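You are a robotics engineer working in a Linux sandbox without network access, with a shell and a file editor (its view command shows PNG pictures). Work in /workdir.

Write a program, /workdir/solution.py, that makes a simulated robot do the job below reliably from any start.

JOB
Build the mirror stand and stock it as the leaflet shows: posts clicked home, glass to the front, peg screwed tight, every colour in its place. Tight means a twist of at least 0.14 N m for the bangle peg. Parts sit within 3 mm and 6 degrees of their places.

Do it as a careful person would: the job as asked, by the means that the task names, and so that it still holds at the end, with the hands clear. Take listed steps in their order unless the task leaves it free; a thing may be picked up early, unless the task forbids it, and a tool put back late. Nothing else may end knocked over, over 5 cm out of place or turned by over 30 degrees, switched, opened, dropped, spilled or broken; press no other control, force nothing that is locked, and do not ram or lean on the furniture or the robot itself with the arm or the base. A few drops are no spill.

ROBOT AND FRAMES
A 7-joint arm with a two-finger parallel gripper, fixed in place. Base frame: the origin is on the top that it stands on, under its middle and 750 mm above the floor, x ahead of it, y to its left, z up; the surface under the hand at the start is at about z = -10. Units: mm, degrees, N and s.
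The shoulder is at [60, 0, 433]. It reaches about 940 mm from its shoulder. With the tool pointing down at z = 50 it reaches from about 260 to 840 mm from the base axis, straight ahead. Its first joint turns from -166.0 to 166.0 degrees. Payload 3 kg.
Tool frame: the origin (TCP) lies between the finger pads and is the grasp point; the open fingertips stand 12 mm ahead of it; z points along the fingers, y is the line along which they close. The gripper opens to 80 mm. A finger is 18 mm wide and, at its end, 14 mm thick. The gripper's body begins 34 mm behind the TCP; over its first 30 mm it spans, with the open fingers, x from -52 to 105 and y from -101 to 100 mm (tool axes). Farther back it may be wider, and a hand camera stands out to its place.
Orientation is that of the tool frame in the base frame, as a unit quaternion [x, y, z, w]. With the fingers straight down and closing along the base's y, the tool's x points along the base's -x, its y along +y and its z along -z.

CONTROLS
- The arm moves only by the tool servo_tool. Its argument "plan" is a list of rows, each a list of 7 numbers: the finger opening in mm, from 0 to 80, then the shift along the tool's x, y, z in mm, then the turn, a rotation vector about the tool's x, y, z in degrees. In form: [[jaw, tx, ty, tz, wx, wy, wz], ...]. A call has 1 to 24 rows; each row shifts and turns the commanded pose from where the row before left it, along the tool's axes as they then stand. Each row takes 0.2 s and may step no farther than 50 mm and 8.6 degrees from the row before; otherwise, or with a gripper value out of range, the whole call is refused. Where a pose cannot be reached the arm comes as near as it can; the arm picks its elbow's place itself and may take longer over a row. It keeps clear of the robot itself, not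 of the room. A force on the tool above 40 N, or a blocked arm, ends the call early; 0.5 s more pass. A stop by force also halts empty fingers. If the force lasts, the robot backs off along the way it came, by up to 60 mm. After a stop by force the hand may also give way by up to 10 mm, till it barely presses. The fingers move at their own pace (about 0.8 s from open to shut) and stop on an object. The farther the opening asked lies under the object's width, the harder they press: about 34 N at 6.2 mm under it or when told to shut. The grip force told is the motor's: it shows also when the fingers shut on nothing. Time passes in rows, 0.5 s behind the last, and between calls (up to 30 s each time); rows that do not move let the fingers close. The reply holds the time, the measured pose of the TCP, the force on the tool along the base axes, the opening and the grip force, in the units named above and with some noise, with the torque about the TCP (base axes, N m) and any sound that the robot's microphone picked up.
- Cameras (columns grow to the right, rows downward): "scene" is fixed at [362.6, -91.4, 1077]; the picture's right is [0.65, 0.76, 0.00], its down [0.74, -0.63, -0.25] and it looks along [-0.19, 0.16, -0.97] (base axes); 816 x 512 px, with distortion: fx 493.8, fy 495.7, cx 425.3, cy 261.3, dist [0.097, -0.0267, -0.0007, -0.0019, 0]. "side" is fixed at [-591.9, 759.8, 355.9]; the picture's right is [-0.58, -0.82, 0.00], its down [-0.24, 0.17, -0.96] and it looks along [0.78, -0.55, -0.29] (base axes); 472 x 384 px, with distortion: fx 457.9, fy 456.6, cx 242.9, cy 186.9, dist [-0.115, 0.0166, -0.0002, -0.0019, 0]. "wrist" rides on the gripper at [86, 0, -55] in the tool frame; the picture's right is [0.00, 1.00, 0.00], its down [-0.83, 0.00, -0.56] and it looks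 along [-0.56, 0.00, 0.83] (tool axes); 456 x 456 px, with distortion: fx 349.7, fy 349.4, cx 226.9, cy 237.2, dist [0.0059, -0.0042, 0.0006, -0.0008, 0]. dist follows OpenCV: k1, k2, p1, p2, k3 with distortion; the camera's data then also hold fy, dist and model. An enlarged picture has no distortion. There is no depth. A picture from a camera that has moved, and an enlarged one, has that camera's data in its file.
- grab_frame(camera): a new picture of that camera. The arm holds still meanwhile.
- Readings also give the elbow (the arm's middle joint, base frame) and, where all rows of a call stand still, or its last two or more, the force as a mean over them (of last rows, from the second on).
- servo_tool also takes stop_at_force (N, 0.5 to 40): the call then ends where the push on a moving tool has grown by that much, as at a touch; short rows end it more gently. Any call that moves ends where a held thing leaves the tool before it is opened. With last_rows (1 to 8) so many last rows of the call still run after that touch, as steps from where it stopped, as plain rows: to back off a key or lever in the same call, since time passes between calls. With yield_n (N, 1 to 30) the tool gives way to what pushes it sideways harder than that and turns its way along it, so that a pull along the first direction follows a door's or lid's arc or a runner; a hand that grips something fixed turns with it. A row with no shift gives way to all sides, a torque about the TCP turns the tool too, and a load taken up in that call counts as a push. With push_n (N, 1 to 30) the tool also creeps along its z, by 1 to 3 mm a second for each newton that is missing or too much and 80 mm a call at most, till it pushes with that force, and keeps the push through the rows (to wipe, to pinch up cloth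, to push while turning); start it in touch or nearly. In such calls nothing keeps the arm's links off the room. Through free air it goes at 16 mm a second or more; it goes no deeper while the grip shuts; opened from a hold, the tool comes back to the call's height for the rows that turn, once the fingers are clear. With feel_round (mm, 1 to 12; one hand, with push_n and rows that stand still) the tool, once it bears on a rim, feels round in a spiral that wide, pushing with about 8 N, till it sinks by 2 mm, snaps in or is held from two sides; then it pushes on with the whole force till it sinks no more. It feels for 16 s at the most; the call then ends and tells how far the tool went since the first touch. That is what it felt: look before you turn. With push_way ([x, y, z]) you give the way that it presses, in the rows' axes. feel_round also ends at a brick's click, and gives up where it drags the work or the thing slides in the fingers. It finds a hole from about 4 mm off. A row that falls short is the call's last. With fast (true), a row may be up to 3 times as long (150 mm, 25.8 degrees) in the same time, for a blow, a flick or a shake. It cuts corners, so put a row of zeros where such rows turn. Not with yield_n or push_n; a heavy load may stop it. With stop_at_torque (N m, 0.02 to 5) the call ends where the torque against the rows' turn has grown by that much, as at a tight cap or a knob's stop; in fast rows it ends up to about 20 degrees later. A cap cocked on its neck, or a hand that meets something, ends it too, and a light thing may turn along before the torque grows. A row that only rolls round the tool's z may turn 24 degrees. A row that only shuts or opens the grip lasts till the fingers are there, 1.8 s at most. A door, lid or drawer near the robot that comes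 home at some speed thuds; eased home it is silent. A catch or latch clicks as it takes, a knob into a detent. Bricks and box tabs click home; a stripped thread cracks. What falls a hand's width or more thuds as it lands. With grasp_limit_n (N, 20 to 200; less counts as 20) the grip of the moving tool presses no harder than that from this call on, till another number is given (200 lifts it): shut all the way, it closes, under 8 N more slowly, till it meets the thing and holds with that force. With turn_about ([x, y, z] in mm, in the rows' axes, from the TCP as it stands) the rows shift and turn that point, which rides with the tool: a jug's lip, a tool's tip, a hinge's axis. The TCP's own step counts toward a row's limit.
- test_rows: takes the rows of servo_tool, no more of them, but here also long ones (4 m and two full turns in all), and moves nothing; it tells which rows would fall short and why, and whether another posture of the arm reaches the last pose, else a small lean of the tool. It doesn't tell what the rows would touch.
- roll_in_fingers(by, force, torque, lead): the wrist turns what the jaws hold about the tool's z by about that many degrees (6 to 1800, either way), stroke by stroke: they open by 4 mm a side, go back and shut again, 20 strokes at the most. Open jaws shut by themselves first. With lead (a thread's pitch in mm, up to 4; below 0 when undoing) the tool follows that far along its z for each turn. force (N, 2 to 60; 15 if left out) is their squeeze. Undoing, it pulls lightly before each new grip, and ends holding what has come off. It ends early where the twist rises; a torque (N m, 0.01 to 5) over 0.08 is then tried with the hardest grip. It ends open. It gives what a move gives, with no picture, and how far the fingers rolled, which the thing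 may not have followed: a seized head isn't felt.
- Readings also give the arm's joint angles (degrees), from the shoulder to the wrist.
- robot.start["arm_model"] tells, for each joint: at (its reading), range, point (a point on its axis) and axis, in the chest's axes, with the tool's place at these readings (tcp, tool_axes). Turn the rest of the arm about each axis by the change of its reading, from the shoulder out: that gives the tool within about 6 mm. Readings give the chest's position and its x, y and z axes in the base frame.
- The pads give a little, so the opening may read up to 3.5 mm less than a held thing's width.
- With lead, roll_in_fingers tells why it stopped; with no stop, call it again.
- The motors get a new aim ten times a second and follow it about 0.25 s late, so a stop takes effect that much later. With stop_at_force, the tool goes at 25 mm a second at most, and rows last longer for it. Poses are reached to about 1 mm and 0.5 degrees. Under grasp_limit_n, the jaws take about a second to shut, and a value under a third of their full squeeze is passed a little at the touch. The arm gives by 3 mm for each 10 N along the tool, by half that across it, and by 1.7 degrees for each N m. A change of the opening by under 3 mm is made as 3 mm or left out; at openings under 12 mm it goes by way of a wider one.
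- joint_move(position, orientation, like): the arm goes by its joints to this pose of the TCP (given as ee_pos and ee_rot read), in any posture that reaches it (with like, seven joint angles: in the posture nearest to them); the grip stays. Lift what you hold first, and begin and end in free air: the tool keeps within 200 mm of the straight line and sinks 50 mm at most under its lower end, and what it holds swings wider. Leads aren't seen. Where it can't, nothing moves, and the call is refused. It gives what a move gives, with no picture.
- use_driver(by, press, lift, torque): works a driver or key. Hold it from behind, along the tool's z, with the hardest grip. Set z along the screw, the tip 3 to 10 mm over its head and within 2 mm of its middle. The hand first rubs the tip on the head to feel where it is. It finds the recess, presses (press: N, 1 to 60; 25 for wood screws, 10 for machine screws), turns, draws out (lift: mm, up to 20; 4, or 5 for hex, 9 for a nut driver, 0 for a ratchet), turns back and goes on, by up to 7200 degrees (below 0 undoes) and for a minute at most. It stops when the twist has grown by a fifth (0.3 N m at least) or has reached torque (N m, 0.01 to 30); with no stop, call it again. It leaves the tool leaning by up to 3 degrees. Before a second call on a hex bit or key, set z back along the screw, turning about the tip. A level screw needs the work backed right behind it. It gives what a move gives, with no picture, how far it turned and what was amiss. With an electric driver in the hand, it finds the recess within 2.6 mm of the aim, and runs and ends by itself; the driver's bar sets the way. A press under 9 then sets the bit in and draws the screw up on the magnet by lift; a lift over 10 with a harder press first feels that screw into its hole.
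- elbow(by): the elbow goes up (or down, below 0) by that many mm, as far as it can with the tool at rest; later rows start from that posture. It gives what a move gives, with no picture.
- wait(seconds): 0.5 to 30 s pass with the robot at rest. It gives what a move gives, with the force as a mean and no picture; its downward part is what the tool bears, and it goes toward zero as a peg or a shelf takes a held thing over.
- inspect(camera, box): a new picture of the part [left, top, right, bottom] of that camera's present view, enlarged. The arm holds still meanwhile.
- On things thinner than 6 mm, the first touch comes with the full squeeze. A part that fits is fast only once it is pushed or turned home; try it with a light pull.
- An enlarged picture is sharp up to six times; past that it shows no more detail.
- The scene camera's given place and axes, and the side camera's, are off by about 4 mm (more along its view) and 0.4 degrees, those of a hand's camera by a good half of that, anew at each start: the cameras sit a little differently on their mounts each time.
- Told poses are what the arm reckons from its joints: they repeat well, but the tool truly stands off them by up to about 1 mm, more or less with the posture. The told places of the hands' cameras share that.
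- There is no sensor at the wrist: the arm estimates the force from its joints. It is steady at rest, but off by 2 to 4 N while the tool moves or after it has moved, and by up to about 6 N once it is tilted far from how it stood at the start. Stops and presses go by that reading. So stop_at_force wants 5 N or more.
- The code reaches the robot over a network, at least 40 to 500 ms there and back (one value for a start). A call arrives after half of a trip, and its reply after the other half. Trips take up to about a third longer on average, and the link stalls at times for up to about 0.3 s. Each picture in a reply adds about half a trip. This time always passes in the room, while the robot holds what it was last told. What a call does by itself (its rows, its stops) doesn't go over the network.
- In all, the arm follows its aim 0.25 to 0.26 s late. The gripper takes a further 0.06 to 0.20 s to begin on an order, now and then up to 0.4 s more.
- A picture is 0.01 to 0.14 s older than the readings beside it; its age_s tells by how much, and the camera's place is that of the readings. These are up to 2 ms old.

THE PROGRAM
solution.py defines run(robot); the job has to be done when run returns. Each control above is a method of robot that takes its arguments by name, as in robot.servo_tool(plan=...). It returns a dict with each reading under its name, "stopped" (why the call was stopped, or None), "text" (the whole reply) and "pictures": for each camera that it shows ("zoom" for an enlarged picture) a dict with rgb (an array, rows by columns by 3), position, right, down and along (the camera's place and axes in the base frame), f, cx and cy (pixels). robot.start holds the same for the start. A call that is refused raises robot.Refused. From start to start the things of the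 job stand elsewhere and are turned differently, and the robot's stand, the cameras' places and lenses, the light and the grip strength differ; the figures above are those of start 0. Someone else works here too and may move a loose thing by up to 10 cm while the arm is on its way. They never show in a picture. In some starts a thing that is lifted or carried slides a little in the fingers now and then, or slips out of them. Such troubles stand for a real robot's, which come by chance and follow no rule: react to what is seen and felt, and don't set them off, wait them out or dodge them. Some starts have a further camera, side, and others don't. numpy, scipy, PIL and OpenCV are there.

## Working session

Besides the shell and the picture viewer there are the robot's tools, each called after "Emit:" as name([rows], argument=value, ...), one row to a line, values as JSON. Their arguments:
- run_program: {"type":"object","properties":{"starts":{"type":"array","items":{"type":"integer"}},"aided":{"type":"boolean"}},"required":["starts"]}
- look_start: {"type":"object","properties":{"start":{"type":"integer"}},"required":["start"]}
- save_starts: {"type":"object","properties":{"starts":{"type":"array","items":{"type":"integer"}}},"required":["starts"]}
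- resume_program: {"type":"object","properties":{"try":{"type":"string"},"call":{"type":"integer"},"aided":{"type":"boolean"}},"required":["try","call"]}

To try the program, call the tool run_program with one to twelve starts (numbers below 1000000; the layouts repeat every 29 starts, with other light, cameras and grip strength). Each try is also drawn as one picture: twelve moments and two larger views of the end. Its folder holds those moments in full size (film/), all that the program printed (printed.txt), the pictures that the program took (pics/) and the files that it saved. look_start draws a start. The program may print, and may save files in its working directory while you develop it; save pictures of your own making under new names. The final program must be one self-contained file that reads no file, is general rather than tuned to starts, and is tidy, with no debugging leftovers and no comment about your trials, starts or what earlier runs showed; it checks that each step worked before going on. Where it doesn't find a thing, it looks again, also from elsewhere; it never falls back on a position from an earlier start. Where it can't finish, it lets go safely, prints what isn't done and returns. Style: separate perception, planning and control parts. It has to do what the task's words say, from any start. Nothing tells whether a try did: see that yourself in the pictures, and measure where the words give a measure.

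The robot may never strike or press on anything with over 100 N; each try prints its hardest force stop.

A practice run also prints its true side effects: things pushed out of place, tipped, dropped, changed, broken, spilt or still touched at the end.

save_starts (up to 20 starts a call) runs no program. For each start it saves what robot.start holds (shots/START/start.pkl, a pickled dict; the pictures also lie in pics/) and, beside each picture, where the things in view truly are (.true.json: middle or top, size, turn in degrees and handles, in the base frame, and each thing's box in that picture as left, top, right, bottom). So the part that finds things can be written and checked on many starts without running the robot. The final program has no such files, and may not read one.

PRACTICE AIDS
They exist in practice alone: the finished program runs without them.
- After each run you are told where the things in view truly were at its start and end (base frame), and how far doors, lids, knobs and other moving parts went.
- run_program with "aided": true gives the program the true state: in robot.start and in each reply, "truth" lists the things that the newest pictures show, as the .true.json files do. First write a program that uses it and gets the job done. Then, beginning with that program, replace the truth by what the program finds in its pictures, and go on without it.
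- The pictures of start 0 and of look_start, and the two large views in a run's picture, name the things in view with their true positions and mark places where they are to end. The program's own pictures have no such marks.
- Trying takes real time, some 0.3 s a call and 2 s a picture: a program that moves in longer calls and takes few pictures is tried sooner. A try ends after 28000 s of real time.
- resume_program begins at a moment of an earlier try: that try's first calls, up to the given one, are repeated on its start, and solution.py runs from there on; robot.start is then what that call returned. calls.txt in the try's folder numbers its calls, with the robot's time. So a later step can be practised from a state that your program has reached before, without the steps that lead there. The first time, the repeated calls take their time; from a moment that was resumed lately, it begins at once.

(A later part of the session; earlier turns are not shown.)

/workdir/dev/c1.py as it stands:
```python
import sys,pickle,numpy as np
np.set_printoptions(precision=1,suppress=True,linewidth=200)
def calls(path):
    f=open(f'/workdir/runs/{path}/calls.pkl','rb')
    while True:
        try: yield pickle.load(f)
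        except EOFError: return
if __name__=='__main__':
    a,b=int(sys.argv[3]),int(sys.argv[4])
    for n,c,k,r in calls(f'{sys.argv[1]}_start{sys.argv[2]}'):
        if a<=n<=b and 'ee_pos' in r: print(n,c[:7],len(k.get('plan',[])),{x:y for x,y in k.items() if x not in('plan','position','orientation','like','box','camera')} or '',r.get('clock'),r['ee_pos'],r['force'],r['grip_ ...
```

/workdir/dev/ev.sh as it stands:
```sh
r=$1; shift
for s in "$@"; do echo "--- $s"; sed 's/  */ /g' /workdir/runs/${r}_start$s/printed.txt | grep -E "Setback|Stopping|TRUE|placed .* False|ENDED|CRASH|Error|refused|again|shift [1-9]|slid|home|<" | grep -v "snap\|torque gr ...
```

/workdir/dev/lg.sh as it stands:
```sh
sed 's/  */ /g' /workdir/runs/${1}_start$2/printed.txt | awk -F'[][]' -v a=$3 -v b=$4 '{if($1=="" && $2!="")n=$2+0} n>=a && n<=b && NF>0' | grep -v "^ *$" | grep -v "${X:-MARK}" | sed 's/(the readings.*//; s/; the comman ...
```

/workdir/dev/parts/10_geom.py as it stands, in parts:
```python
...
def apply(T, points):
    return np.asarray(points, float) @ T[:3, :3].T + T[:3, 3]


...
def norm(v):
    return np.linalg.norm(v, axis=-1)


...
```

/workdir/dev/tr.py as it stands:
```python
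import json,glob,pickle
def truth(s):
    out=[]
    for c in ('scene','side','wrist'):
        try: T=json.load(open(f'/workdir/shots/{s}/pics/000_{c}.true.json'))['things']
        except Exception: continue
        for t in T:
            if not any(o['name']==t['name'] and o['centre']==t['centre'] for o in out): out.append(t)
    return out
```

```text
                                                                                                                                                                                                                                                                                                                                                                                                                                                                                                                                                                                                                                                                                                                                                                                                                                                                                                                                                                                                                                                                                                                                                                                                                                                                                                                                                                                                                                                                                                                                                                                                                                                                                                                                                                                                                                                                                                                                                                                                                                                                                                                        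                                                                                                                                                                                                                                                                                                                                                                                                  
open: ['pink lipstick', 'teal nail polish', 'yellow nail polish'] 1377 s

start 22: the program ran to its end; ended at 1191 s after 638 calls; force stops 0; side effects: none; picture: runs/045_start22/film.png
truly, at the start (base frame, mm): mirror middle [363.0, -34.0, 60.0], turned -95.0 degrees; top rail middle [178.0, -17.0, 12.0], turned -95.0 degrees; bangle middle [320.0, -741.0, 6.0], turned -99.0 degrees; lipstick rack middle [62.0, -575.0, 6.0], turned 33.0 degrees; brush holder middle [165.0, -732.0, 21.0], turned -99.0 degrees; red lipstick middle [246.0, -745.0, 34.0], turned 9.0 degrees; pink lipstick middle [230.0, -570.0, 34.0], turned -99.0 degrees; orange lipstick middle [401.0, -659.0, 28.0], turned -99.0 degrees; purple lipstick middle [223.0, -615.0, 34.0], turned -99.0 degrees; teal nail polish middle [292.0, -605.0, 31.0], turned 35.0 degrees; yellow nail polish middle [278.0, -653.0, 31.0], turned -99.0 degrees; black powder brush middle [385.0, -579.0, 10.0], turned 50.0 degrees; white blusher brush middle [343.0, -658.0, 60.0], turned -99.0 degrees; grooved post middle [268.0, 35.0, 72.0], turned -95.0 degrees; grooved post middle [263.0, -25.0, 72.0], turned -95.0 degrees; bangle peg middle [257.0, -95.0, 24.0], turned 85.0 degrees
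truly, at the end (base frame, mm): mirror middle [354.0, -339.0, 76.0], turned -95.0 degrees; top rail middle [353.0, -340.0, 145.0], turned 85.0 degrees; bangle middle [265.0, -458.0, 22.0], turned 62.0 degrees; lipstick rack middle [266.0, -301.0, 16.0], turned 86.0 degrees; brush holder middle [288.0, -200.0, 25.0], turned -95.0 degrees; red lipstick middle [270.0, -252.0, 42.0], turned -94.0 degrees; pink lipstick middle [267.0, -285.0, 42.0], turned 176.0 degrees; orange lipstick middle [264.0, -317.0, 42.0], turned -95.0 degrees; purple lipstick middle [262.0, -350.0, 42.0], turned 176.0 degrees; teal nail polish middle [246.0, -393.0, 35.0], turned 136.0 degrees; yellow nail polish middle [293.0, -398.0, 35.0], turned -87.0 degrees; black powder brush middle [308.0, -201.0, 68.0], turned 179.0 degrees; white blusher brush middle [268.0, -198.0, 68.0], turned -109.0 degrees; grooved post middle [360.0, -252.0, 76.0], turned -95.0 degrees; grooved post middle [346.0, -428.0, 76.0], turned 85.0 degrees; bangle peg middle [264.0, -458.0, 40.0], turned 3.0 degrees
                                                                                                                                                                                                                                                                                                                                                                                                                                                                                                                                                                                                                                                                                                                                                                                                                                                                                                                                                                                                                                                                                                                                                                                                                                                                                                                                                                    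                                                                                                                                                                                                                                                                                                                                                                                                                                                                                                                                                                                                                                                                                                                                                                                                                                                                                                                                                                                                                                                                                                                                                                                                               
open: [] 1068 s
```

```bash
cd /workdir/dev; W=135 bash ev.sh 045 0 20 13; grep -c "slipped out" ../runs/045_start*/printed.txt
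```

```text
--- 0
[82] slid [35.83 28.45 6.84] [28.82 23.2 0. ] [4.67 3.76 0. ] [-7. -6.9 1.8] 40.0
[96] board again 0.84 [-5.73 -4.91 -0. ] -0.19
[139] TRUE SLIDE grooved post [ 2.24 -0.51 7.88]
[162] < servo_tool {} stopped in row 6: the held thing left the tool
Setback: the hand is empty
Setback: the top rail has shifted
Setback: the bangle peg has shifted
[342] < servo_tool {'heard': 'thud'} stopped in row 23: the held thing left the tool
Setback: the arm was stopped on its way
[343] < servo_tool {'heard': 'thud'} 
[417] tray shift 3 0.72
Setback: there is no way to move the brush holder
Setback: there is no free way for the arm
[475] refused [ 49.22 -73.69 -4.89 124.91 18.57 -12.88 -84.47] [ 64.1 -35.7 17.2 166. 51.9 -23.4 -88.7] it found no way there; nothing 
[477] refused [ 44.55 -85.91 -12.14 111.71 7.79 -9.49 -83.19] [ 71.1 -68.7 6.7 107.9 83.1 -28.5 -162.8] it found no way there; nothing 
Stopping: the brush holder is not to be found
--- 20
[78] slid [33.54 34.6 7.02] [25.77 26.55 0. ] [4.18 4.31 0. ] [-5.5 -4.6 9.7] 0.0
[92] board again 0.8 [-3.45 -1.93 -0. ] 4.02
[103] TRUE MOVE bangle peg [49.0, 296.0, 23.0] [51.0, 300.0, 23.0] 90 tcp [-36.1, 403.6, 127.9]
[157] < servo_tool {} stopped in row 6: the held thing left the tool
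Setback: the hand is empty
[196] placed mirror False 5.09 0.4
[202] pressed home 0.78
[226] TRUE SLIDE top rail [ 0.48 -0.64 2.57]
[237] == slide [ 11.3 364.31 3.34] [-3.65 20.68 0. ]
[247] TRUE MOVE bangle peg [50.0, 300.0, 23.0] [47.0, 320.0, 23.0] 90 tcp [4.0, 380.8, 22.5]
[247] slid [-2.96 20.54 0.17] [-3.65 20.68 0. ] [0. 0. 0.] [-1.6 -2.3 -1.4] 26.6
[323] < servo_tool {'heard': 'thud'} stopped in row 16: the held thing left the tool
Setback: the arm was stopped on its way
[325] < servo_tool {'heard': 'thud, thud'} 
Stopping: the bangle peg is not to be found
--- 13
[140] placed mirror False 6.36 0.55
[146] pressed home 0.66
[147] == slide [272.22 93.63 3.73] [11.29 64.01 0. ]
[158] TRUE MOVE top rail [183.0, 87.0, 18.0] [189.0, 123.0, 18.0] 0 tcp [273.5, 128.8, 23.3]
[158] TRUE MOVE bangle peg [273.0, 24.0, 30.0] [279.0, 60.0, 30.0] 0 tcp [273.5, 128.8, 23.3]
[159] TRUE MOVE top rail [189.0, 123.0, 18.0] [194.0, 150.0, 18.0] 0 tcp [278.5, 155.6, 23.3]
[159] TRUE MOVE bangle peg [279.0, 60.0, 30.0] [284.0, 87.0, 30.0] 0 tcp [278.5, 155.6, 23.3]
[159] slid [11.12 62.33 0.47] [11.29 64.01 0. ] [0. 0. 0.] [0.5 0.2 2.1] 26.6
[324] < servo_tool {} stopped in row 2: the held thing left the tool
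Setback: the hand is empty
[457] TRUE SLIDE red lipstick [-11.1 11.5 -6.43]
[461] TRUE SLIDE red lipstick [-2.81 -4.99 4.13]
[478] TRUE SLIDE red lipstick [ 5.32 -1.17 2.29]
Setback: the pink lipstick does not go into its place
Setback: the pink lipstick does not go into its place
[546] TRUE SLIDE pink lipstick [ 0.12 -0.82 3.11]
Setback: the pink lipstick does not go into its place
Setback: the pink lipstick does not go into its place
Setback: the pink lipstick does not go into its place
Setback: the pink lipstick does not go into its place
Setback: the pink lipstick does not go into its place
Setback: the pink lipstick does not go into its place
ENDED 
../runs/045_start0/printed.txt:2
../runs/045_start1/printed.txt:0
../runs/045_start13/printed.txt:1
../runs/045_start20/printed.txt:2
../runs/045_start22/printed.txt:1
../runs/045_start25/printed.txt:0
../runs/045_start28/printed.txt:0
../runs/045_start33/printed.txt:0
../runs/045_start35/printed.txt:0
../runs/045_start36/printed.txt:0
../runs/045_start5/printed.txt:0
../runs/045_start6/printed.txt:0
```

```bash
cd /workdir/dev; python3 c1.py 045 0 338 344 | cut -c1-150; bash lg.sh 045 0 325 342 | cut -c1-200; echo; python3 c1.py 045 20 318 325 | cut -c1-150; bash lg.sh 045 20 258 323 | grep "==" | cut -c1-220;  echo; bash lg.sh 045 13 440 500 | cut -c1-170
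```

```text
338 servo_t 9 {'stop_at_force': 9} 710.0 [226.5, -198.5, 28.9] [-1.2, -1.4, 0.1] 53.8   
339 servo_t 3  712.1 [226.7, -198.7, 29.2] [-0.5, -1.5, 0.0] 35.8   
340 servo_t 2  713.5 [226.9, -198.5, 46.5] [-0.3, -0.3, -1.0] 35.8   
342 servo_t 24  719.7 [494.0, -132.0, 402.4] [-0.7, -1.3, 1.3] 0.0  stopped in row 23: the held thing left the tool; the commanded pose is thud
343 servo_t 3  721.4 [494.0, -131.9, 402.4] [-1.2, -1.4, 0.9] 0.0   thud
344 servo_t 3  723.2 [494.0, -131.9, 402.4] [-1.1, -1.4, 0.8] 14.1   
[329] by joints [ -51.77 21.38 0.98 168.82 -0.11 -3.2 -176.95] [ -51.3 21.5 0.5 168.8 -0.6 -3.2 -176.2]
[332] check brush holder 0.81 0.66 [ 0.35 0.9 -0.51] [0.19 0.2 0.11]
[338] at grasp False [-0.51 0.12 -0.26] [ 0.21 0.14 -0.54]
[339] grip 35.8 36 33.7 [-1.06 -1.38 0.48]
[342] < servo_tool {'heard': 'thud'} stopped in row 23: the held thing left the tool
[342] offset [-1.73 -0.21 1.09] [-0.12 0.3 -0.09]
Setback: the arm was stopped on its way

318 servo_t 1  544.0 [39.7, 418.5, 62.7] [-0.6, 0.8, 0.5] 57.0   
319 servo_t 9 {'stop_at_force': 9} 546.4 [39.4, 418.1, 36.7] [-0.6, 1.2, -1.3] 57.0   
320 servo_t 3  548.1 [39.5, 418.1, 36.7] [-0.5, 1.2, -1.4] 39.2   
321 servo_t 2  549.2 [39.7, 418.2, 54.4] [-0.5, 0.3, -2.4] 39.2   
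323 servo_t 24  553.1 [366.4, 365.5, 298.9] [-1.0, 0.8, -1.9] 0.0  stopped in row 16: the held thing left the tool; the commanded pose is thud
324 servo_t 3  554.4 [366.4, 365.6, 298.6] [-0.4, 0.7, -1.8] 0.0   
325 servo_t 3  556.1 [366.4, 365.6, 298.5] [-0.4, 0.7, -2.0] 14.0   thud, thud
[261] == bangle peg 1.13 1.13 lean 110.0 [-2.82 0. 22.97] h 0.0 [113.22 38.21 -18.27 148.26 -52.56 7.85 -8.31] [ 47.37 45.62 21.78 153.96 -17.87 -10.89 87.2 ]
[285] == bangle peg 1.34 1.17 lean 40.0 [-1.93 0. 32.3 ] h 1.0 [101. 43.19 5.83 136. -68.99 54.15 0.69] [ 79.91 45.74 6.2 118.17 14.41 53.98 -167.02]
[309] == bangle peg 0.07 1.49 lean 0.0 [ 0. 0. 33.] h 0.0 [ 92.62 38.31 -0.01 143.48 0. -1.78 -170.69] [ 9.1 33.4 -0. 163.21 0. -16.61 -90. ]

[440] board 0.75 [-0.15 0.18 -0. ] -0.07
[441] check brush holder 0.89 0.16 [ 0.78 -0.11 0.66] [0.05 0.21 0.26]
[441] placed brush holder True 1.09 0.34
[441] == red lipstick 0.08 0.73 lean 0.0 [ 0. 0. 65.] h 0.0 [-71.76 42.12 0.01 118.92 0. 18.92 21.87] [ 6.4 29.8 -18.99 156.67 118.54 10.61 -127.71]
[446] check red lipstick 0.71 0.54 [-0.46 -0.75 -0.12] [-0.2 -0.03 1.78]
[452] at grasp False [0.38 0.12 0.13] [0.32 0.3 0.29]
[453] grip 19.1 19 42.0 [1. 0.48 2.65]
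[457] TRUE SLIDE red lipstick [-11.1 11.5 -6.43]
[457] offset [-1.79 -1.26 4.52] [-0.36 -0. 0.02]
[458] board 0.57 [ 0.56 -0.26 0. ] 0.09
[459] held 0.57 [-14.58 -0.16 24.23] [ 0.07 -50.86 0.07]
[461] TRUE SLIDE red lipstick [-2.81 -4.99 4.13]
[461] offset [ 3.7 1.89 -4.1 ] [-0.22 0.24 0.23]
[462] offset [ 2.64 0.7 -4.24] [-0.3 0.24 -0.11]
[463] board 0.64 [-0.3 0.54 0. ] -0.07
[464] held 0.7 [ 8.26 -0.01 -7.08] [-0.02 -4.35 0.03]
[467] board 0.65 [-0.18 -0.42 -0. ] -0.05
[468] held 0.71 [-8.62 0.01 5.13] [-0.06 -0.04 0.04]
[471] board 0.61 [ 0.22 -0.11 -0. ] 0.01
[472] held 0.65 [ 0.18 -0.01 0.25] [-0.02 -0.31 0.03]
[475] above [ 0.37 0.65 27.35] [-0.21 -0.08 -0.1 ] [1. 0.3 2.2]
[476] sink False [ 0.31 0.74 16.35] [1. 0.8 3.2]
[477] sink False [0.4 0.64 3.56] [-0.3 1.2 3.2]
[478] TRUE SLIDE red lipstick [ 5.32 -1.17 2.29]
[478] pressed [ 0.2 0.83 -1.94] [0.2 1.2 3.2] 
[481] board 0.61 [-0.29 0.47 0. ] -0.01
[482] check red lipstick 0.46 0.39 [-0.36 -0.21 -0.13] [-1.86 -0.92 0.06]
[482] placed red lipstick True 1.35 2.07
[482] == pink lipstick 0.45 3.15 lean 7.0 [ 0. 0.37 70.98] h 17.0 [-79.84 35.19 10.09 137.17 6.49 5.67 -75.69] [ -8.67 22.5 -15.99 157.46 123.38 10.35 -144.98]
[486] check pink lipstick 0.79 0.64 [0.05 0.64 0.07] [0.1 0.09 2.09]
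[492] at grasp False [-0.29 -0.2 0.97] [-0.01 -0.19 0.01]
[493] grip 18.4 19 41.9 [1.07 1.62 2.32]
[497] board 0.65 [ 0.79 -0.54 -0. ] 0.07
[498] held 0.78 [-0.27 0.02 0.19] [-0.11 0.27 0.06]
```

```bash
cd /workdir/dev; python3 c1.py 045 13 453 481 j | cut -c1-200; cat ov.py; python3 - <<'EOF'
from c1 import calls
for n,c,k,r in calls('045_start13'):
    if 452<=n<=505 and r.get('truth'):
        t=[t for t in r['truth'] if t['name']=='red lipstick']
        if t and c!='inspect': print(n,t[0]['centre'],t[0]['tilt'],end=' | ')
EOF
```

```text
453 servo_t 3  948.4 [236.5, -535.8, 68.1] [1.0, 0.4, 2.7] 19.1 [-44.5  46.7 -23.6 116.1  41.5  25.7  -7.7]  
454 servo_t 2  949.7 [236.0, -536.2, 85.9] [1.0, 0.8, 1.2] 19.1 [-43.3  44.4 -25.2 117.4  40.3  27.   -6.8]  
456 servo_t 24  956.2 [533.5, -110.1, 417.0] [1.4, 1.0, 3.2] 17.6 [ -6.2  -9.5  -8.2 131.6   4.3  58.1 -57.2]  
457 servo_t 14  959.9 [264.8, -141.7, 123.4] [0.5, -5.7, 25.2] 18.7 [ -18.7   15.7    3.8  164.3   98.1   -0.7 -111.5]  
461 servo_t 24  969.5 [370.0, -245.3, 354.3] [1.0, 0.2, 2.1] 18.0 [  1.1 -14.7 -30.7 143.2 -28.9  67.3 -41.2]  
462 servo_t 19  974.3 [269.9, -130.6, 141.1] [-0.7, 1.4, 2.5] 18.0 [  7.9  12.3 -13.3 169.7 -95.   48.6   1.9]  
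466 servo_t 19  982.4 [266.7, -132.7, 134.4] [0.9, 1.1, 2.4] 18.0 [ 14.8  17.  -16.2 168.3 -93.1  50.9   5.7]  
470 servo_t 1  985.6 [266.9, -132.4, 144.9] [0.6, 0.9, 2.5] 17.6 [ 14.8  13.7 -16.6 169.7 -92.2  51.6   3.4]  
473 servo_t 1 {'stop_at_force': 15.0} 988.9 [267.1, -133.0, 134.8] [0.7, 1.3, 2.0] 17.6 [ 14.9  17.1 -16.1 168.2 -92.9  51.2   6.6]  
474 servo_t 1  989.9 [267.6, -132.9, 132.8] [0.5, 1.4, 2.1] 17.6 [ 15.   17.9 -15.9 167.9 -93.   51.3   6.5]  
475 servo_t 1  991.0 [267.6, -131.7, 130.0] [1.0, 0.3, 2.2] 17.6 [ 15.1  18.8 -15.7 167.5 -93.   51.1   7.2]  
476 servo_t 8 {'stop_at_force': 12.0} 993.4 [267.6, -132.0, 119.0] [1.0, 0.8, 3.2] 17.6 [ 15.   22.  -15.2 166.1 -93.8  50.5   9.3]  
477 servo_t 6 {'stop_at_force': 12.0} 995.5 [267.7, -132.1, 106.2] [-0.3, 1.2, 3.2] 17.6 [ 14.8  25.7 -14.6 164.3 -94.8  49.9  11.8]  
478 servo_t 13 {'stop_at_force': np.float64(6.8)} 998.5 [267.5, -131.9, 100.7] [0.2, 1.2, 3.2] 17.6 [ 14.6  27.1 -14.4 163.5 -95.   49.5  12.3] stopped in row 11: the force on the tool changed by as m
479 servo_t 3 {'grasp_limit_n': 200} 1000.1 [267.5, -131.9, 100.6] [0.4, 0.5, 2.7] 28.4 [ 14.6  27.1 -14.4 163.5 -95.   49.5  12.3]  
480 servo_t 6  1002.2 [268.2, -83.1, 134.4] [-0.2, 0.3, 2.0] 28.4 [ 19.3  16.7  -8.4 167.9 -80.2  52.6   4.5]  
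import sys
from vis import *
S=float(__import__('os').environ.get('S',.9));ns=list(map(int,sys.argv[2:]));ims=[];lab=[]
for d in kept(sys.argv[1],'check','held','seat'):
    if d['n'] in ns:
        sh=d['shape'] if d['tag']=='seat' else KINDS[d['name']].shape
        v=d['view'];F=v.tool if d['tag']=='held' else np.eye(4)
        v.rgb=255*(v.rgb/255)**.8
        im=draw(v,[(sh,F@d['T'])],S);i0=draw(v,[(sh,F@d['T0'])],S)
        m=(i0[...,1].astype(int)-i0[...,0]>120)&(i0[...,2]<90);im[m]=(0,0,255)
        ims.append(im);lab.append(f"{d['tag']} {d['n']}")
mont(ims,min(4,len(ims)),'/tmp/a.png',1,lab)
452 [236.0, -535.0, 40.0] 0 | 453 [236.0, -535.0, 40.0] 0 | 454 [236.0, -536.0, 40.0] 0 | 455 [236.0, -536.0, 40.0] 0 | 456 [534.0, -107.0, 371.0] 5 | 457 [276.0, -130.0, 84.0] 31 | 460 [276.0, -130.0, 83.0] 32 | 461 [362.0, -241.0, 309.0] 12 | 462 [262.0, -156.0, 103.0] 30 | 465 [262.0, -156.0, 103.0] 30 | 466 [259.0, -161.0, 99.0] 34 | 469 [260.0, -161.0, 99.0] 34 | 470 [259.0, -161.0, 109.0] 34 | 473 [260.0, -162.0, 99.0] 34 | 474 [260.0, -162.0, 97.0] 35 | 475 [260.0, -161.0, 94.0] 35 | 476 [260.0, -161.0, 83.0] 35 | 477 [260.0, -161.0, 71.0] 35 | 478 [261.0, -165.0, 68.0] 42 | 479 [256.0, -142.0, 45.0] 90 | 480 [256.0, -142.0, 45.0] 90 | 483 [256.0, -142.0, 45.0] 90 | 484 [256.0, -142.0, 45.0] 90 | 485 [256.0, -142.0, 45.0] 90 | 487 [256.0, -142.0, 45.0] 90 | 488 [256.0, -142.0, 45.0] 90 | 489 [256.0, -142.0, 45.0] 90 | 490 [256.0, -142.0, 45.0] 90 | 491 [256.0, -142.0, 45.0] 90 | 492 [256.0, -142.0, 45.0] 90 | 493 [256.0, -142.0, 45.0] 90 | 494 [256.0, -142.0, 45.0] 90 | 495 [256.0, -142.0, 45.0] 90 | 496 [256.0, -142.0, 45.0] 90 | 499 [256.0, -142.0, 46.0] 90 | 500 [256.0, -142.0, 45.0] 90 | 501 [256.0, -142.0, 45.0] 90 | 502 [256.0, -142.0, 45.0] 90 | 505 [256.0, -142.0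, 45.0] 90 | 
```

```bash
cd /workdir/dev; S=.75 python3 ov.py 45.13 446 459 464 468 472 482; grep -n "def fit_in_hand" -B2 -A32 parts/30_view.py; grep -n "def fit_closely" -A26 parts/30_view.py
```

```text
350-
351-
352:def fit_in_hand(view, kind, held):
353-    """A held part's pose in the tool's frame and how well it shows there.
354-
355-    Its weight may have drawn it down between the pads or swung it round; only if neither fits
356-    is it taken to have been pushed aside, or to have cocked.
357-    """
358-    pads = turn(x=-90)  # the frame in which the pads are level
359-    views, shape = [view.in_frame(view.tool @ pads)], kind.shape
360-    T = inv(pads) @ held
361-    sags = np.outer(np.arange(0, 26, 2.5), unit((view.tool @ pads)[2, :3] * (-1, -1, 0)))
362-
363-    def swung(most, step, shifts, cock=0):
364-        turns = itertools.product(np.arange(-cock, cock + 1, step), np.arange(-most, most + 1, step))
365-        return sweep(views, shape, [turn(x=a) @ pose(yaw=b) @ T for a, b in turns], shifts, step)[:3]
366-
367-    def guesses():
368-        firm, loose = (0.7, 0.6, 0.3, 0.4, 0.4, 0.7), (2, 2, 0.3, 0.4, 0.4, 2)
369-        yield 0.0, firm, [T]
370-        yield 0.03, firm, shifted([T] * (len(sags) - 1), sags[1:])
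371-        yield 0.05, (0.7, 0.6, 0.3, 0.4, 0.4, 2), swung(24, 2, sags)
372-        if score < 0.6:
373-            yield 0.1, loose, swung(24, 1.5, disc_grid(15, 1.5)) + swung(60, 3, disc_grid(39, 3))
374-        if score < 0.6 and kind.round:
375-            yield 0.1, (2, 2, 0.3, 2, 0.4, 2), swung(8, 2, disc_grid(6, 2), 20)
376-
377-    best, score, evidence = T, 0.0, 0.0
378-    for doubt, spread, poses in guesses():
379-        for guess in poses:
380-            found, fit = refine(views, shape, guess, spread, 3.0, about=(0, 0, 0))
381-            if fit.score - doubt > score and fit.evidence > evidence:
382-                best, score, evidence = found, fit.score - doubt, evidence or 0.7 * fit.evidence
383-    return pads @ best, score
384-
386:def fit_closely(view, part, blinds, seat=None):
387-    """A part's pose in a close view, or None if it does not show.
388-
389-    A part that stands free may be off sideways, and one in a seat may sit too high.
390-    """
391-    shape = part.kind.shape
392-    if seat is None:
393-        yaws = np.arange(-5, 6) * 70 / max(level_reach(shape, part.T), 28)
394-        guesses = sweep([view], shape, spun(part.T, yaws, shape.heart), disc_grid(6, 1.2), 1.2, blinds)[:4]
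395-        spread = (1.5, 1.5, 0.3, 0.2, 0.2, 2)
396-    else:
397-        guesses = [raised(part.T, dz) for dz in np.arange(3, min(seat.entry, 30) + 1, 3)]
398-        spread = (0.4, 0.4, 1.5, 1, 1, 1.5)
399-    fits = [refine([view], shape, T, spread, 3.0, blinds, 0.35, part.T[:3, 3]) for T in [part.T] + guesses]
400-    T, fit = max(fits, key=lambda item: item[1].score - apart(item[0], part.T)[0] / 100)
401-    colour = colour_scores([view], shape, part.colour, T, blinds=blinds)[0]
402-    log('check', part.name, fit.score, colour, T[:3, 3] - part.T[:3, 3], rotvec(T @ inv(part.T)))
403-    keep('check', view=view, name=part.name, T=T, T0=part.T, blinds=blinds)
404-    return T if fit.score > 0.52 - 0.16 * ramp(colour, 0.1, 0.5) else None
405-
406-
407-def fit_board(views, world, blinds, about, radius=15.0, angle=3.0):
408-    """The board's pose and how well it shows there; it is light and may have slid on the table."""
409-    shape = world.assembly()
410-    best, fit = refine(views, shape, world.board, (0.8, 0.8, 0, 0, 0, 0.2), 2.5, blinds, about=about)
411-    score, step = fit.score, 2 + radius / 30
412-    guesses = spun(world.board, np.arange(-angle, angle + 0.1, step / 2.5))
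```

View /tmp/a.png

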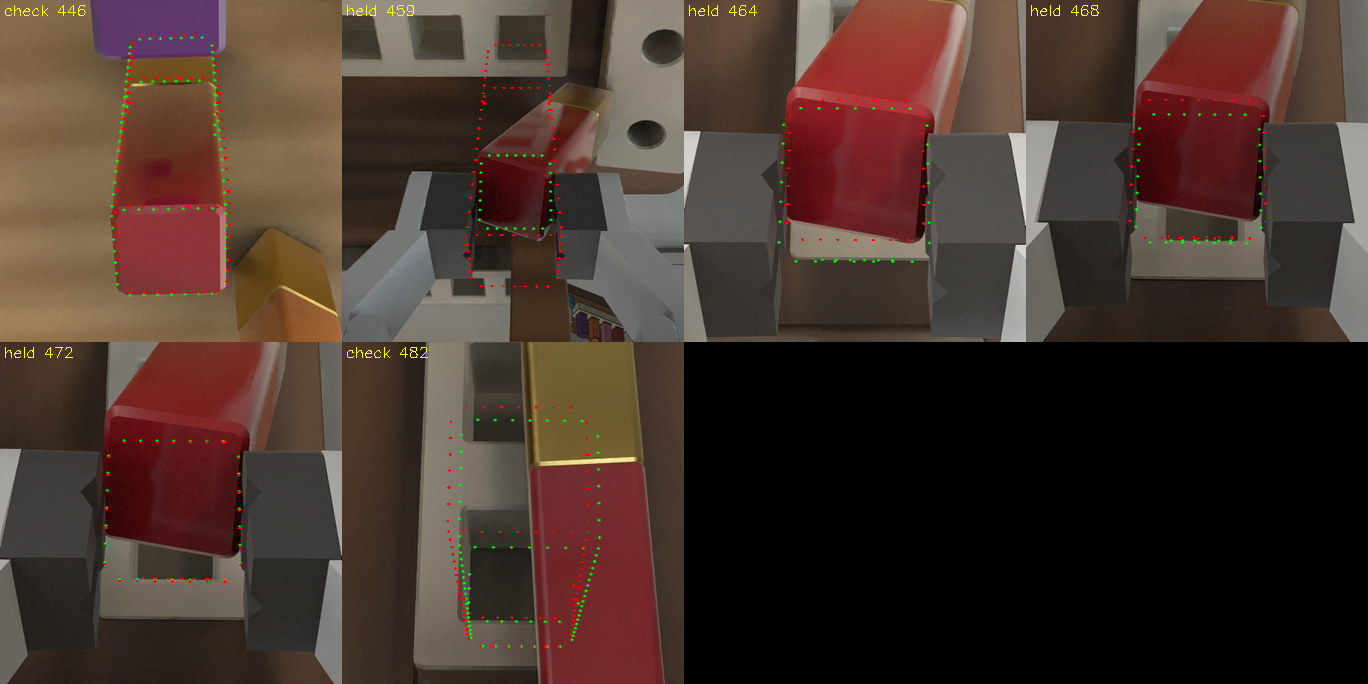

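```bash
cd /workdir/dev; cat > drops.py <<'EOF'
import sys,glob,re,os,numpy as np
from c1 import calls
for d in sorted(glob.glob('/workdir/runs/*_start*')):
    name=os.path.basename(d)
    if name[:3]<sys.argv[1] or not os.path.exists(d+'/calls.pkl'): continue
    txt=open(d+'/printed.txt').read();who=re.findall(r'The (.*) has slipped',txt)
    if not who: continue
    C=list(calls(name));k=0
    for i,(n,c,a,r) in enumerate(C):
        if 'left the tool' in str(r.get('stopped')) and k<len(who):
            w=who[k].replace('first','grooved').replace('second','grooved');k+=1;end=None
            for _,_,_,r2 in C[i+1:i+8]:
                t=sorted([t for t in r2.get('truth',[]) if t['name']==w],key=lambda t:np.hypot(*(np.array(t['centre'])-r['ee_pos'])[:2]))
                if t: end=t[0]
            print(name,n,w,np.round(r['ee_pos']),r['stopped'][11:17],end and (round(float(np.hypot(*(np.array(end['centre'])-r['ee_pos'])[:2]))),end['centre'][2],end['tilt']))
EOF
python3 drops.py 000; grep -n "^ROOM\|^STAND\|^TRUNK\|^PALM" -A3 parts/20_kit.py | cut -c1-200
```

```text
027_start1 63 grooved post [-46. 427. 172.] row 5: (1, 79.0, 0)
027_start8 620 yellow nail polish [ 350. -315.   83.] row 2: (12, 39.0, 0)
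030_start0 182 bangle peg [ 17. 380. 155.] row 4: (13, 22.0, 0)
030_start0 203 bangle peg [  6. 390.  60.] ing le (1, 22.0, 0)
030_start36 393 top rail [-19. 457. 400.] ing le (82, 7.0, 175)
030_start36 722 yellow nail polish [511. -24. 198.] row 3: (2, 30.0, 0)
030_start36 724 white blusher brush [508. -26. 199.] row 1: (51, 59.0, 0)
032_start20 758 white blusher brush [231. 434. 437.] row 9: (82, 11.0, 82)
032_start20 918 black powder brush [491.  95. 153.] row 4: (44, 9.0, 85)
038_start20 250 bangle peg [ 40. 424. 220.] row 15 (169, 17.0, 90)
038_start20 302 bangle peg [ 38. 429. 184.] row 9: (10, 23.0, 90)
038_start20 838 teal nail polish [458. -18. 224.] ing le (4, 36.0, 0)
038_start36 119 grooved post [ 59. 412. 289.] row 6: (45, 11.0, 88)
038_start4 343 red lipstick [516. -85. 162.] ing le (8, 38.0, 0)
038_start4 659 black powder brush [498. 143.  36.] row 1: (28, 8.0, 85)
045_start0 162 mirror [ 71. 474. 144.] row 6: (12, 58.0, 3)
045_start0 342 brush holder [ 494. -132.  402.] row 23 (335, -732.0, 90)
045_start13 324 brush holder [  62. -609.   55.] row 2: (4, 20.0, 0)
045_start20 157 mirror [ 88. 422. 153.] row 6: (14, 65.0, 0)
045_start20 323 bangle peg [366. 366. 299.] row 16 (53, -685.0, 90)
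045_start22 561 black powder brush [ 418. -593.  172.] row 5: (43, 4.0, 85)
212:ROOM = Boxes.spans((-1500, 1500, -1500, 500, -100, 0), (-1500, 1500, 370, 500, 0, 1500))  # table and wall behind the board
213-
214-# The robot's stand and trunk in the base frame, and its hand in the tool's frame.
215:STAND = Boxes.spans((-196, 147, -130, 215, 70, 100)) + Boxes.drum(118, -20, 70) + Boxes.drum(28, 100, 1300, -159, 175)
216:TRUNK = Boxes.spans((-95, 105, -92, 92, 100, 118)) + Boxes.drum(70, 100, 240, 60, 0) + Boxes.drum(58, 240, 500, 60, 0)
217-CAMERA = pose(84.9, -0.8, -54.4) @ turn(y=-34.21) @ pose(yaw=90)  # the wrist camera as told, in the tool's frame
218:PALM = (Boxes.spans((-14, 14, -101, 100, -40, -34), (-20, 20, -102, 101, -60, -38), (-24, 24, -104, 102, -100, -60),
219-                    (-53, -24, -15, 15, -100, -50), (-32, 32, -105, 92, -135, -98), (72, 106, -15, 15, -80, -47))
220-        + Boxes.drum(45, -165, -98) + Boxes([pose(55, 0, -83) @ turn(y=-24)], [(36, 5, 6)]))
221-
```

View /workdir/runs/045_start20/film.png

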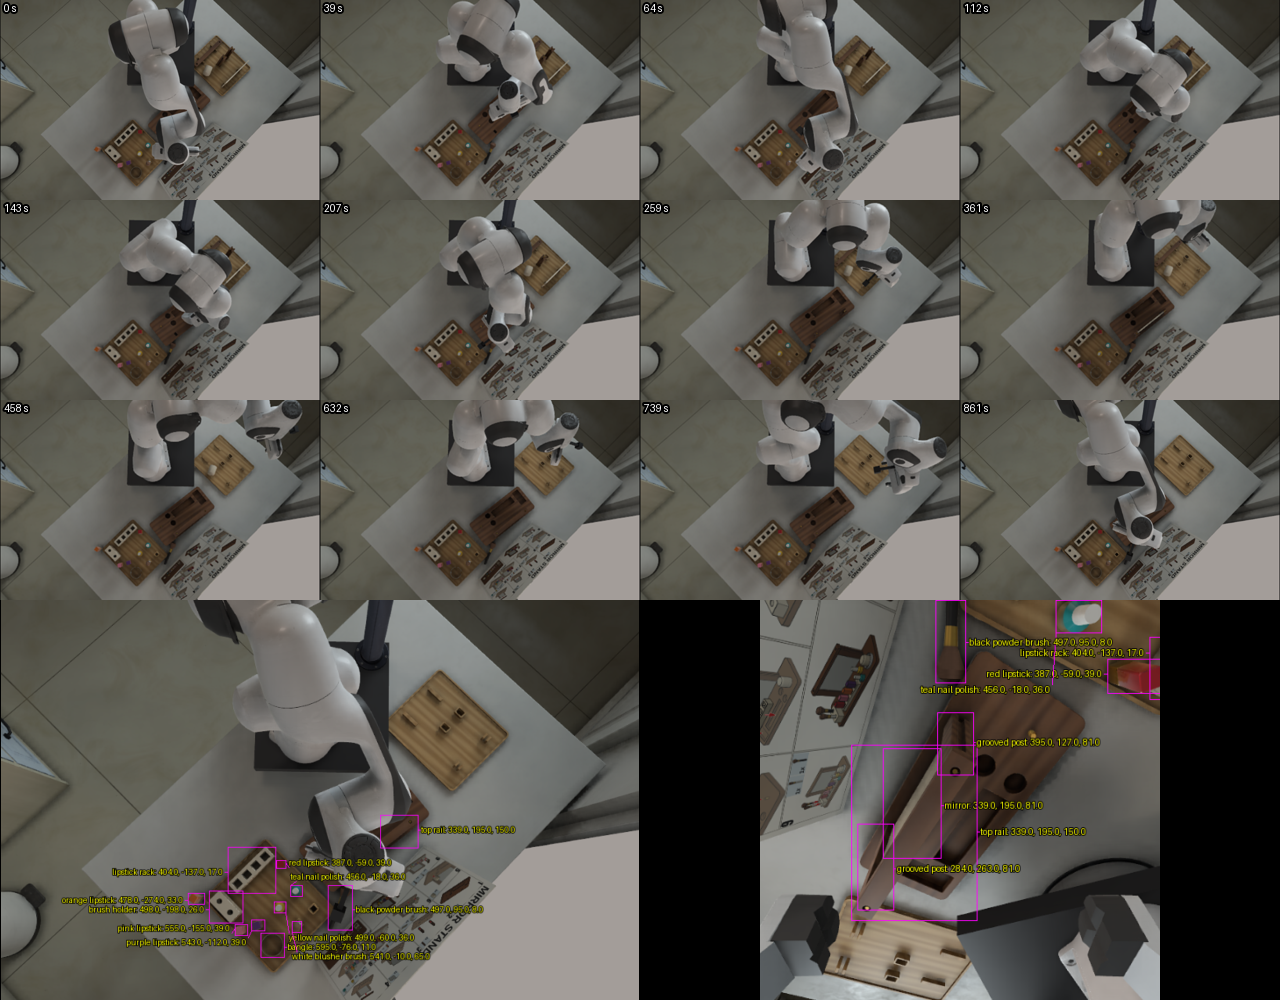

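```bash
cd /workdir/dev; cat > carry.py <<'EOF'
import sys,glob,re,os,numpy as np
from c1 import calls
for d in sorted(glob.glob(f'/workdir/runs/{sys.argv[1]}_start*')):
    out=[];cur=None
    for n,c,a,r in calls(os.path.basename(d)):
        if 'ee_pos' not in r: continue
        held=r['grip_force']>15 and r['grip_width']>3
        if held:
            if cur is None: cur=[0,0,0]
            cur[0]=max(cur[0],r['ee_pos'][2]);cur[1]+=c=='joint_move'
            if c=='servo_tool' and len(a['plan'])>3 and len(a)==1:
                from scipy.spatial.transform import Rotation as R
                p=np.array(prev['ee_pos']);Q=R.from_quat(prev['ee_rot'])
                for row in a['plan']:
                    p=p+Q.apply(row[1:4]);Q=Q*R.from_rotvec(row[4:],degrees=True);cur[0]=max(cur[0],p[2]);cur[2]+=1
        elif cur: out.append(f"{cur[0]:.0f}{'j'*(cur[1]>0)}/{cur[2]}") if cur[2] or cur[1] else 0;cur=None
        prev=r
    print(d[-8:],*out)
EOF
python3 carry.py 045; grep -h "TRUE MOVE" ../runs/0[34]*/printed.txt | python3 -c "
import sys,re,numpy as np
for l in sys.stdin:
    v=[np.array(eval(x)) for x in re.findall(r'\[[-\d., ]+,[-\d., ]+\]',l)]
    if len(v)==3 and np.linalg.norm((v[2]-v[0])[:2])>200: print(l.strip()[:150])
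" | head -20; grep -n "def box_clearance" -A32 parts/10_geom.py
```

```text
5_start0 288/25 288/22 306/20 218/37 243/22 458j/0
5_start1 306/57 294/22 311/19 227/29 309/24 261/37 231/20 306/24 219/17 251/21 278j/0 270j/0 559/35 454/36 388/48 321/48
_start13 312/77 458/87 308/19 226/41 446/48 234j/0 449/66 444/100 226/25 231/79 231/28 249/24 244/28 266/65 244/38 232/27 298/70 278j/21
_start20 294/33 295/21 309/23 223/28 355/37 236/24
_start22 453/47 455/87 304/18 449/41 448/41 208/21 444/35 231/22 213/18 270/18 212/17 274/17 216/21 226/32 376/27 418/42
_start25 297/26 299/23 314/20 228/37 240/35 255/21 246/31 263/48 299/21 220/13 311/22 220/17 230j/0 187j/0 426/24 311/27 232/24 268/22
_start28 295/29 296/19 314/22 226/38 264/19 458j/0 457/53 300/23 216/17 216/20 252/25 284j/0 212/16 191/20 311/28 313/46
_start33 298/27 297/20 316j/6 229/48 255/35 269j/0 458j/0 459j/0 223/12 240j/0 236/13 269/22 443/37 439/24 458j/6 212/28 330/39
_start35 297/23 299/21 315/19 234/19 441/34 459j/0 321/55 288/21 224/14 307/22 220/16 227/13 399j/8 168/35 448/58 320j/6
_start36 300/27 288/23 305/20 221/35 259/24 227j/0 254/35 297/24 249/24 204/18 257/22 279/21 399j/0 251/21 183/14 305/25 273/24 304j/5
5_start5 319/32 388/39 383/28 218/17 164/39 225/24 193/10 443/33 457/41 291/28 230/16 448/38 300/24 265/18 214/24 181/14 346/58 303/44
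5_start6 301/25 285/20 314/20 224/20 265/20 434/33 161/44 356/64 458j/0 451/41 437/23 277j/0 217/17 181/14 355/39 287/27
[354] TRUE MOVE bangle peg [351.0, 40.0, 45.0] [333.0, 18.0, 45.0] 0 tcp [176.3, 234.6, 87.9]
[356] TRUE MOVE top rail [256.0, 144.0, 150.0] [251.0, 134.0, 150.0] 10 tcp [485.8, -213.9, 186.6]
[399] TRUE MOVE top rail [267.0, 89.0, 57.0] [284.0, 105.0, 25.0] 0 tcp [468.1, 12.7, 384.6]
[186] TRUE MOVE top rail [-56.0, 211.0, 4.0] [-59.0, 215.0, 3.0] 3 tcp [44.3, 478.3, 9.8]
[324] TRUE MOVE lipstick rack [167.0, 230.0, 95.0] [393.0, 41.0, 324.0] 45 tcp [406.3, 36.4, 343.3]
[334] TRUE MOVE lipstick rack [488.0, -16.0, 326.0] [474.0, 208.0, 159.0] 30 tcp [472.6, 215.9, 180.4]
[355] TRUE MOVE lipstick rack [436.0, 157.0, 166.0] [575.0, -200.0, 325.0] 45 tcp [563.2, -195.1, 343.6]
[364] TRUE MOVE lipstick rack [392.0, -181.0, 300.0] [496.0, -12.0, 160.0] 30 tcp [503.8, -12.4, 181.6]
[370] TRUE MOVE lipstick rack [545.0, 44.0, 160.0] [391.0, 184.0, 279.0] 24 tcp [389.8, 189.8, 301.0]
[381] TRUE MOVE lipstick rack [210.0, 189.0, 325.0] [-13.0, 370.0, 166.0] 30 tcp [-21.2, 371.1, 187.7]
[387] TRUE MOVE lipstick rack [-60.0, 430.0, 166.0] [118.0, 259.0, 404.0] 30 tcp [116.2, 250.9, 425.9]
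[390] TRUE MOVE lipstick rack [118.0, 259.0, 404.0] [347.0, 72.0, 357.0] 18 tcp [343.4, 72.6, 380.5]
[398] TRUE MOVE lipstick rack [80.0, 92.0, 449.0] [58.0, 368.0, 169.0] 29 tcp [51.7, 363.3, 191.0]
[404] TRUE MOVE lipstick rack [-15.0, 383.0, 170.0] [98.0, 578.0, 300.0] 29 tcp [91.7, 573.0, 321.5]
[419] TRUE MOVE lipstick rack [78.0, 363.0, 173.0] [-257.0, 382.0, 326.0] 45 tcp [-259.2, 395.2, 344.7]
[427] TRUE MOVE lipstick rack [-286.0, 563.0, 302.0] [-533.0, 590.0, 184.0] 44 tcp [-526.4, 578.3, 203.4]
[436] TRUE MOVE lipstick rack [-101.0, 450.0, 435.0] [253.0, 390.0, 389.0] 32 tcp [256.0, 398.3, 410.8]
[437] TRUE MOVE lipstick rack [253.0, 390.0, 389.0] [429.0, 120.0, 349.0] 40 tcp [440.9, 122.2, 368.9]
[459] TRUE MOVE lipstick rack [383.0, 131.0, 300.0] [466.0, -106.0, 301.0] 30 tcp [465.4, -98.4, 322.5]
[462] TRUE MOVE lipstick rack [466.0, -106.0, 301.0] [662.0, -186.0, 158.0] 29 tcp [670.0, -183.8, 179.7]
168:def box_clearance(moving, poses, fixed, enough=30.0):
169-    """The least gap between boxes carried to each pose and fixed boxes; below 0 they overlap."""
170-    poses = np.asarray(poses).reshape(-1, 4, 4)
171-    gaps = np.full(len(poses), enough)
172-    for T, half in zip(moving.T, moving.half):
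173-        A = poses @ T
174-        near = norm(np.maximum(abs(fixed.local(A[:, :3, 3])) - fixed.half[:, None], 0)) - norm(half) < gaps
175-        j, i = np.nonzero(near & (gaps > -5))
176-        Ra = A[i, :3, :3].transpose(0, 2, 1)
177-        R, t = Ra @ fixed.T[j, :3, :3], (Ra @ (fixed.T[j, :3, 3] - A[i, :3, 3])[..., None])[..., 0]
178-        other = fixed.half[j]
179-        gap = np.maximum((abs(t) - half - (abs(R) * other[:, None]).sum(2)).max(1),
180-                         (abs((t[..., None] * R).sum(1)) - other - (abs(R) * half[:, None]).sum(1)).max(1))
181-        k = gap < gaps[i]
182-        axes = unit(np.cross(np.eye(3)[None, :, None], R[k].transpose(0, 2, 1)[:, None]).reshape(-1, 9, 3) + 1e-7)
183-        across = abs((axes * t[k, None]).sum(2)) - abs(axes) @ half - (abs(axes @ R[k]) * other[k, None]).sum(2)
184-        np.minimum.at(gaps, i[k], np.maximum(gap[k], across.max(1)))
185-    return gaps
186-
187-
188-class Edges:
189-    """Sample points on a shape's edges.
190-
191-    A row holds a point, the edge's direction, the normals of its two faces, whether it
192-    only shows as an outline, and the radius to which it is rounded.
193-    """
194-
195-    def __init__(self, rows=()):
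196-        self.rows = np.asarray(rows, float).reshape(-1, 14)
197-        self.points = self.rows[:, :3]
198-
199-    def __add__(self, other):
200-        return Edges(np.vstack([self.rows, other.rows]))
```

```bash
cd /workdir/dev; sed -n 1,167p parts/10_geom.py | grep -v '^$' | cut -c1-140; cat plant.py | head -40
```

```text
"""Builds the mirror stand and stocks it in the order of its leaflet.
The parts of this file: geometry helpers, the kit's shapes, perception (edge and
colour fits of those shapes), planning (kinematics, clearances, grasps), control
(moves and fits) and the job.  Lengths are in mm, angles in degrees, and poses
are 4 x 4 matrices in the robot's base frame.
"""
import contextlib
import copy
import functools
import itertools
import cv2
import numpy as np
from scipy import ndimage, optimize
from scipy.spatial.transform import Rotation
# ============================================================== geometry helpers
UP = np.array([0.0, 0.0, 1.0])
def first(items):
    return items[0]
def pose(x=0.0, y=0.0, z=0.0, yaw=0.0):
    c, s = np.cos(np.radians(yaw)), np.sin(np.radians(yaw))
    return np.array([[c, -s, 0, x], [s, c, 0, y], [0, 0, 1, z], [0, 0, 0, 1.0]])
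def turn(x=0.0, y=0.0, z=0.0):
    """The pose that turns by a rotation vector."""
    T = np.eye(4)
    T[:3, :3] = cv2.Rodrigues(np.radians([x, y, z]))[0]
    return T
def twist(v):
    """The pose of a shift v[:3] and a rotation vector v[3:]."""
    T = turn(*v[3:6])
    T[:3, 3] = v[:3]
    return T
def inv(T):
    I = np.eye(4)
    I[:3, :3] = T[:3, :3].T
    I[:3, 3] = -T[:3, :3].T @ T[:3, 3]
    return I
def apply(T, points):
    return np.asarray(points, float) @ T[:3, :3].T + T[:3, 3]
def shifted(T, by):
    S = np.array(T)
    S[..., :3, 3] += by
    return S
def raised(T, dz):
    return shifted(T, (0, 0, dz))
def rotvec(T):
    return np.degrees(Rotation.from_matrix(T[:3, :3]).as_rotvec())
def yaw_of(T, axis=0):
    return np.degrees(np.arctan2(T[1, axis], T[0, axis]))
def wrap(angle, period=360.0):
    return (angle + period / 2) % period - period / 2
def ramp(value, zero, one):
    return np.clip((value - zero) / (one - zero), 0, 1)
def norm(v):
    return np.linalg.norm(v, axis=-1)
def unit(v):
    return v / np.maximum(norm(v), 1e-9)[..., None]
def angle_between(a, b):
    return np.degrees(np.arccos(np.clip(np.dot(a, b), -1, 1)))
def blend(A, B, t):
    """The pose a fraction t of the way from A to B."""
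    T = A @ turn(*rotvec(inv(A) @ B) * t)
    T[:3, 3] = A[:3, 3] + t * (B[:3, 3] - A[:3, 3])
    return T
def apart(A, B):
    """The distance and the angle between two poses."""
    return norm(A[:3, 3] - B[:3, 3]), norm(rotvec(inv(A) @ B))
class Boxes:
    """A set of oriented boxes: their poses and half sizes."""
    def __init__(self, poses=(), halves=()):
        self.T = np.asarray(poses, float).reshape(-1, 4, 4)
        self.half = np.asarray(halves, float).reshape(-1, 3)
    @classmethod
    def spans(cls, *spans):
        """Upright boxes from (x0, x1, y0, y1, z0, z1) each."""
        s = np.array(spans, float).reshape(-1, 3, 2)
        return cls([pose(*c) for c in s.mean(2)], abs(s[..., 1] - s[..., 0]) / 2)
    @classmethod
    def drum(cls, r, z0, z1, x=0.0, y=0.0):
        """Four boxes that make an octagon round an upright cylinder."""
        return cls([pose(x, y, (z0 + z1) / 2, a) for a in (0, 45, 90, 135)],
                   [(r, 0.415 * r, (z1 - z0) / 2)] * 4)
    def __add__(self, other):
        return Boxes(np.concatenate([self.T, other.T]), np.concatenate([self.half, other.half]))
    def __getitem__(self, which):
        return Boxes(self.T[which], self.half[which])
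    def at(self, T):
        return Boxes(T @ self.T, self.half)
    def grown(self, by):
        return Boxes(self.T, np.maximum(self.half + by, 0.01))
    def corners(self):
        signs = np.array(list(itertools.product((-1, 1), repeat=3)))
        local = self.half[:, None] * signs
        return (local @ self.T[:, :3, :3].transpose(0, 2, 1) + self.T[:, None, :3, 3]).reshape(-1, 3)
    def local(self, points):
        return (points[None] - self.T[:, None, :3, 3]) @ self.T[:, :3, :3]
    def distance(self, points):
        """Each point's distance to the nearest box."""
        batches = np.array_split(points, 1 + len(points) // 2000)
        return np.concatenate([norm(np.maximum(abs(self.local(batch)) - self.half[:, None], 0)).min(0, initial=np.inf)
                               for batch in batches])
    def within(self, point, radius):
        return self[norm(np.maximum(abs(self.local(point[None])[:, 0]) - self.half, 0)) < radius]
    def front(self, points, eye):
        """On the way from each point to an eye, the share after which the last box is left behind (0 if there is none)."""
        p = self.local(points)
        d = self.local(eye[None]) - p
        d = np.where(abs(d) < 1e-9, 1e-9, d)
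        a, b = (-self.half[:, None] - p) / d, (self.half[:, None] - p) / d
        enter, leave = np.minimum(a, b).max(2), np.maximum(a, b).min(2)
        return np.where((enter < leave) & (enter < 1), leave, 0).max(0, initial=0)
    def hide(self, points, eye):
        return self.front(points, eye) > 0
from vis import *
from tr import truth
import time,sys
LAY=pickle.load(open('/workdir/dev/lay.pkl','rb'))
def truth_pose(t,kind):
    c=t['centre'];lying=t['tilt']>30
    if not lying: return pose(*c,t['yaw'])@pose(z=-kind.height/2)
    y=t['yaw']-(90 if 'brush' in t['name'] else 0)
    return pose(*c,y)@turn(y=t['tilt'])@pose(z=-kind.height/2)
LEAF=pickle.load(open('/workdir/dev/leaf.pkl','rb'))
def world_of(s):
    if '/' in str(s):
        a,b=map(int,s.split('/'));W=world_of(a);M=world_of(b).board@inv(W.board)
        for T in [W.board,W.room,W.parts_tray,W.stock_tray,W.leaflet]+[p.T for p in W.parts.values()]: T[:]=M@T
        return W
    s=int(s)
    if s>39:
        W=world_of(s%29);A={t['name']:t['centre'] for t in truth(s%29) if 'post' not in t['name']};B={t['name']:t['centre'] for t in truth(s) if t['name'] in A}
        a,b=np.array([A[n] for n in B]),np.array(list(B.values()));u,v=(x[:,0]-x[:,0].mean()+1j*(x[:,1]-x[:,1].mean()) for x in (a,b))
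        M=pose(*b.mean(0),np.degrees(np.angle((v*u.conj()).sum())))@pose(*-a.mean(0));W.resid=norm(apply(M,a)-b).max()
        for T in [W.board,W.room,W.parts_tray,W.stock_tray,W.leaflet]+[p.T for p in W.parts.values()]: T[:]=M@T
        return W
    W=World();T=truth(s);d={t['name']:t for t in T};z=d['mirror']['foot_top_z'][0]
    B,A,S=[t.copy() for t in LAY[s]];B[2,3]=z-6+BOARD_THICKNESS
    W.board=B;W.room=B.copy();W.parts_tray=truth_pose(d['mirror'],MIRROR)@pose(0,-95);W.stock_tray=truth_pose(d['white blusher brush'],BLUSHER_BRUSH)@pose(20,-90);W.stock_tray[2,3]=z
    W.leaflet=B@LEAF.get(s%29,pose(-30,165,-21)@turn(x=-30))
    posts=iter(['second post','first post'])
    for t in T:
        p=W.parts[next(posts) if 'post' in t['name'] else t['name']];p.T=truth_pose(t,p.kind)
    return W
def seats(W): return {n:W.seat(W.parts[n]) for st in STEPS for n in st}
if __name__=='__main__':
  for s in sys.argv[1:]:
    W=world_of(s);t0=time.time();out=[]
    sl=plan_board_slide(W)
    if sl: W.slide(sl.T,sl.motion());out.append(f'B{norm(sl.by):.0f}{"t"*int(sl.curve!=0)}/{sl.station.cost:.0f}')
    for step in map(list,STEPS):
      while step:
        plans=[]
        for n in step:
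```

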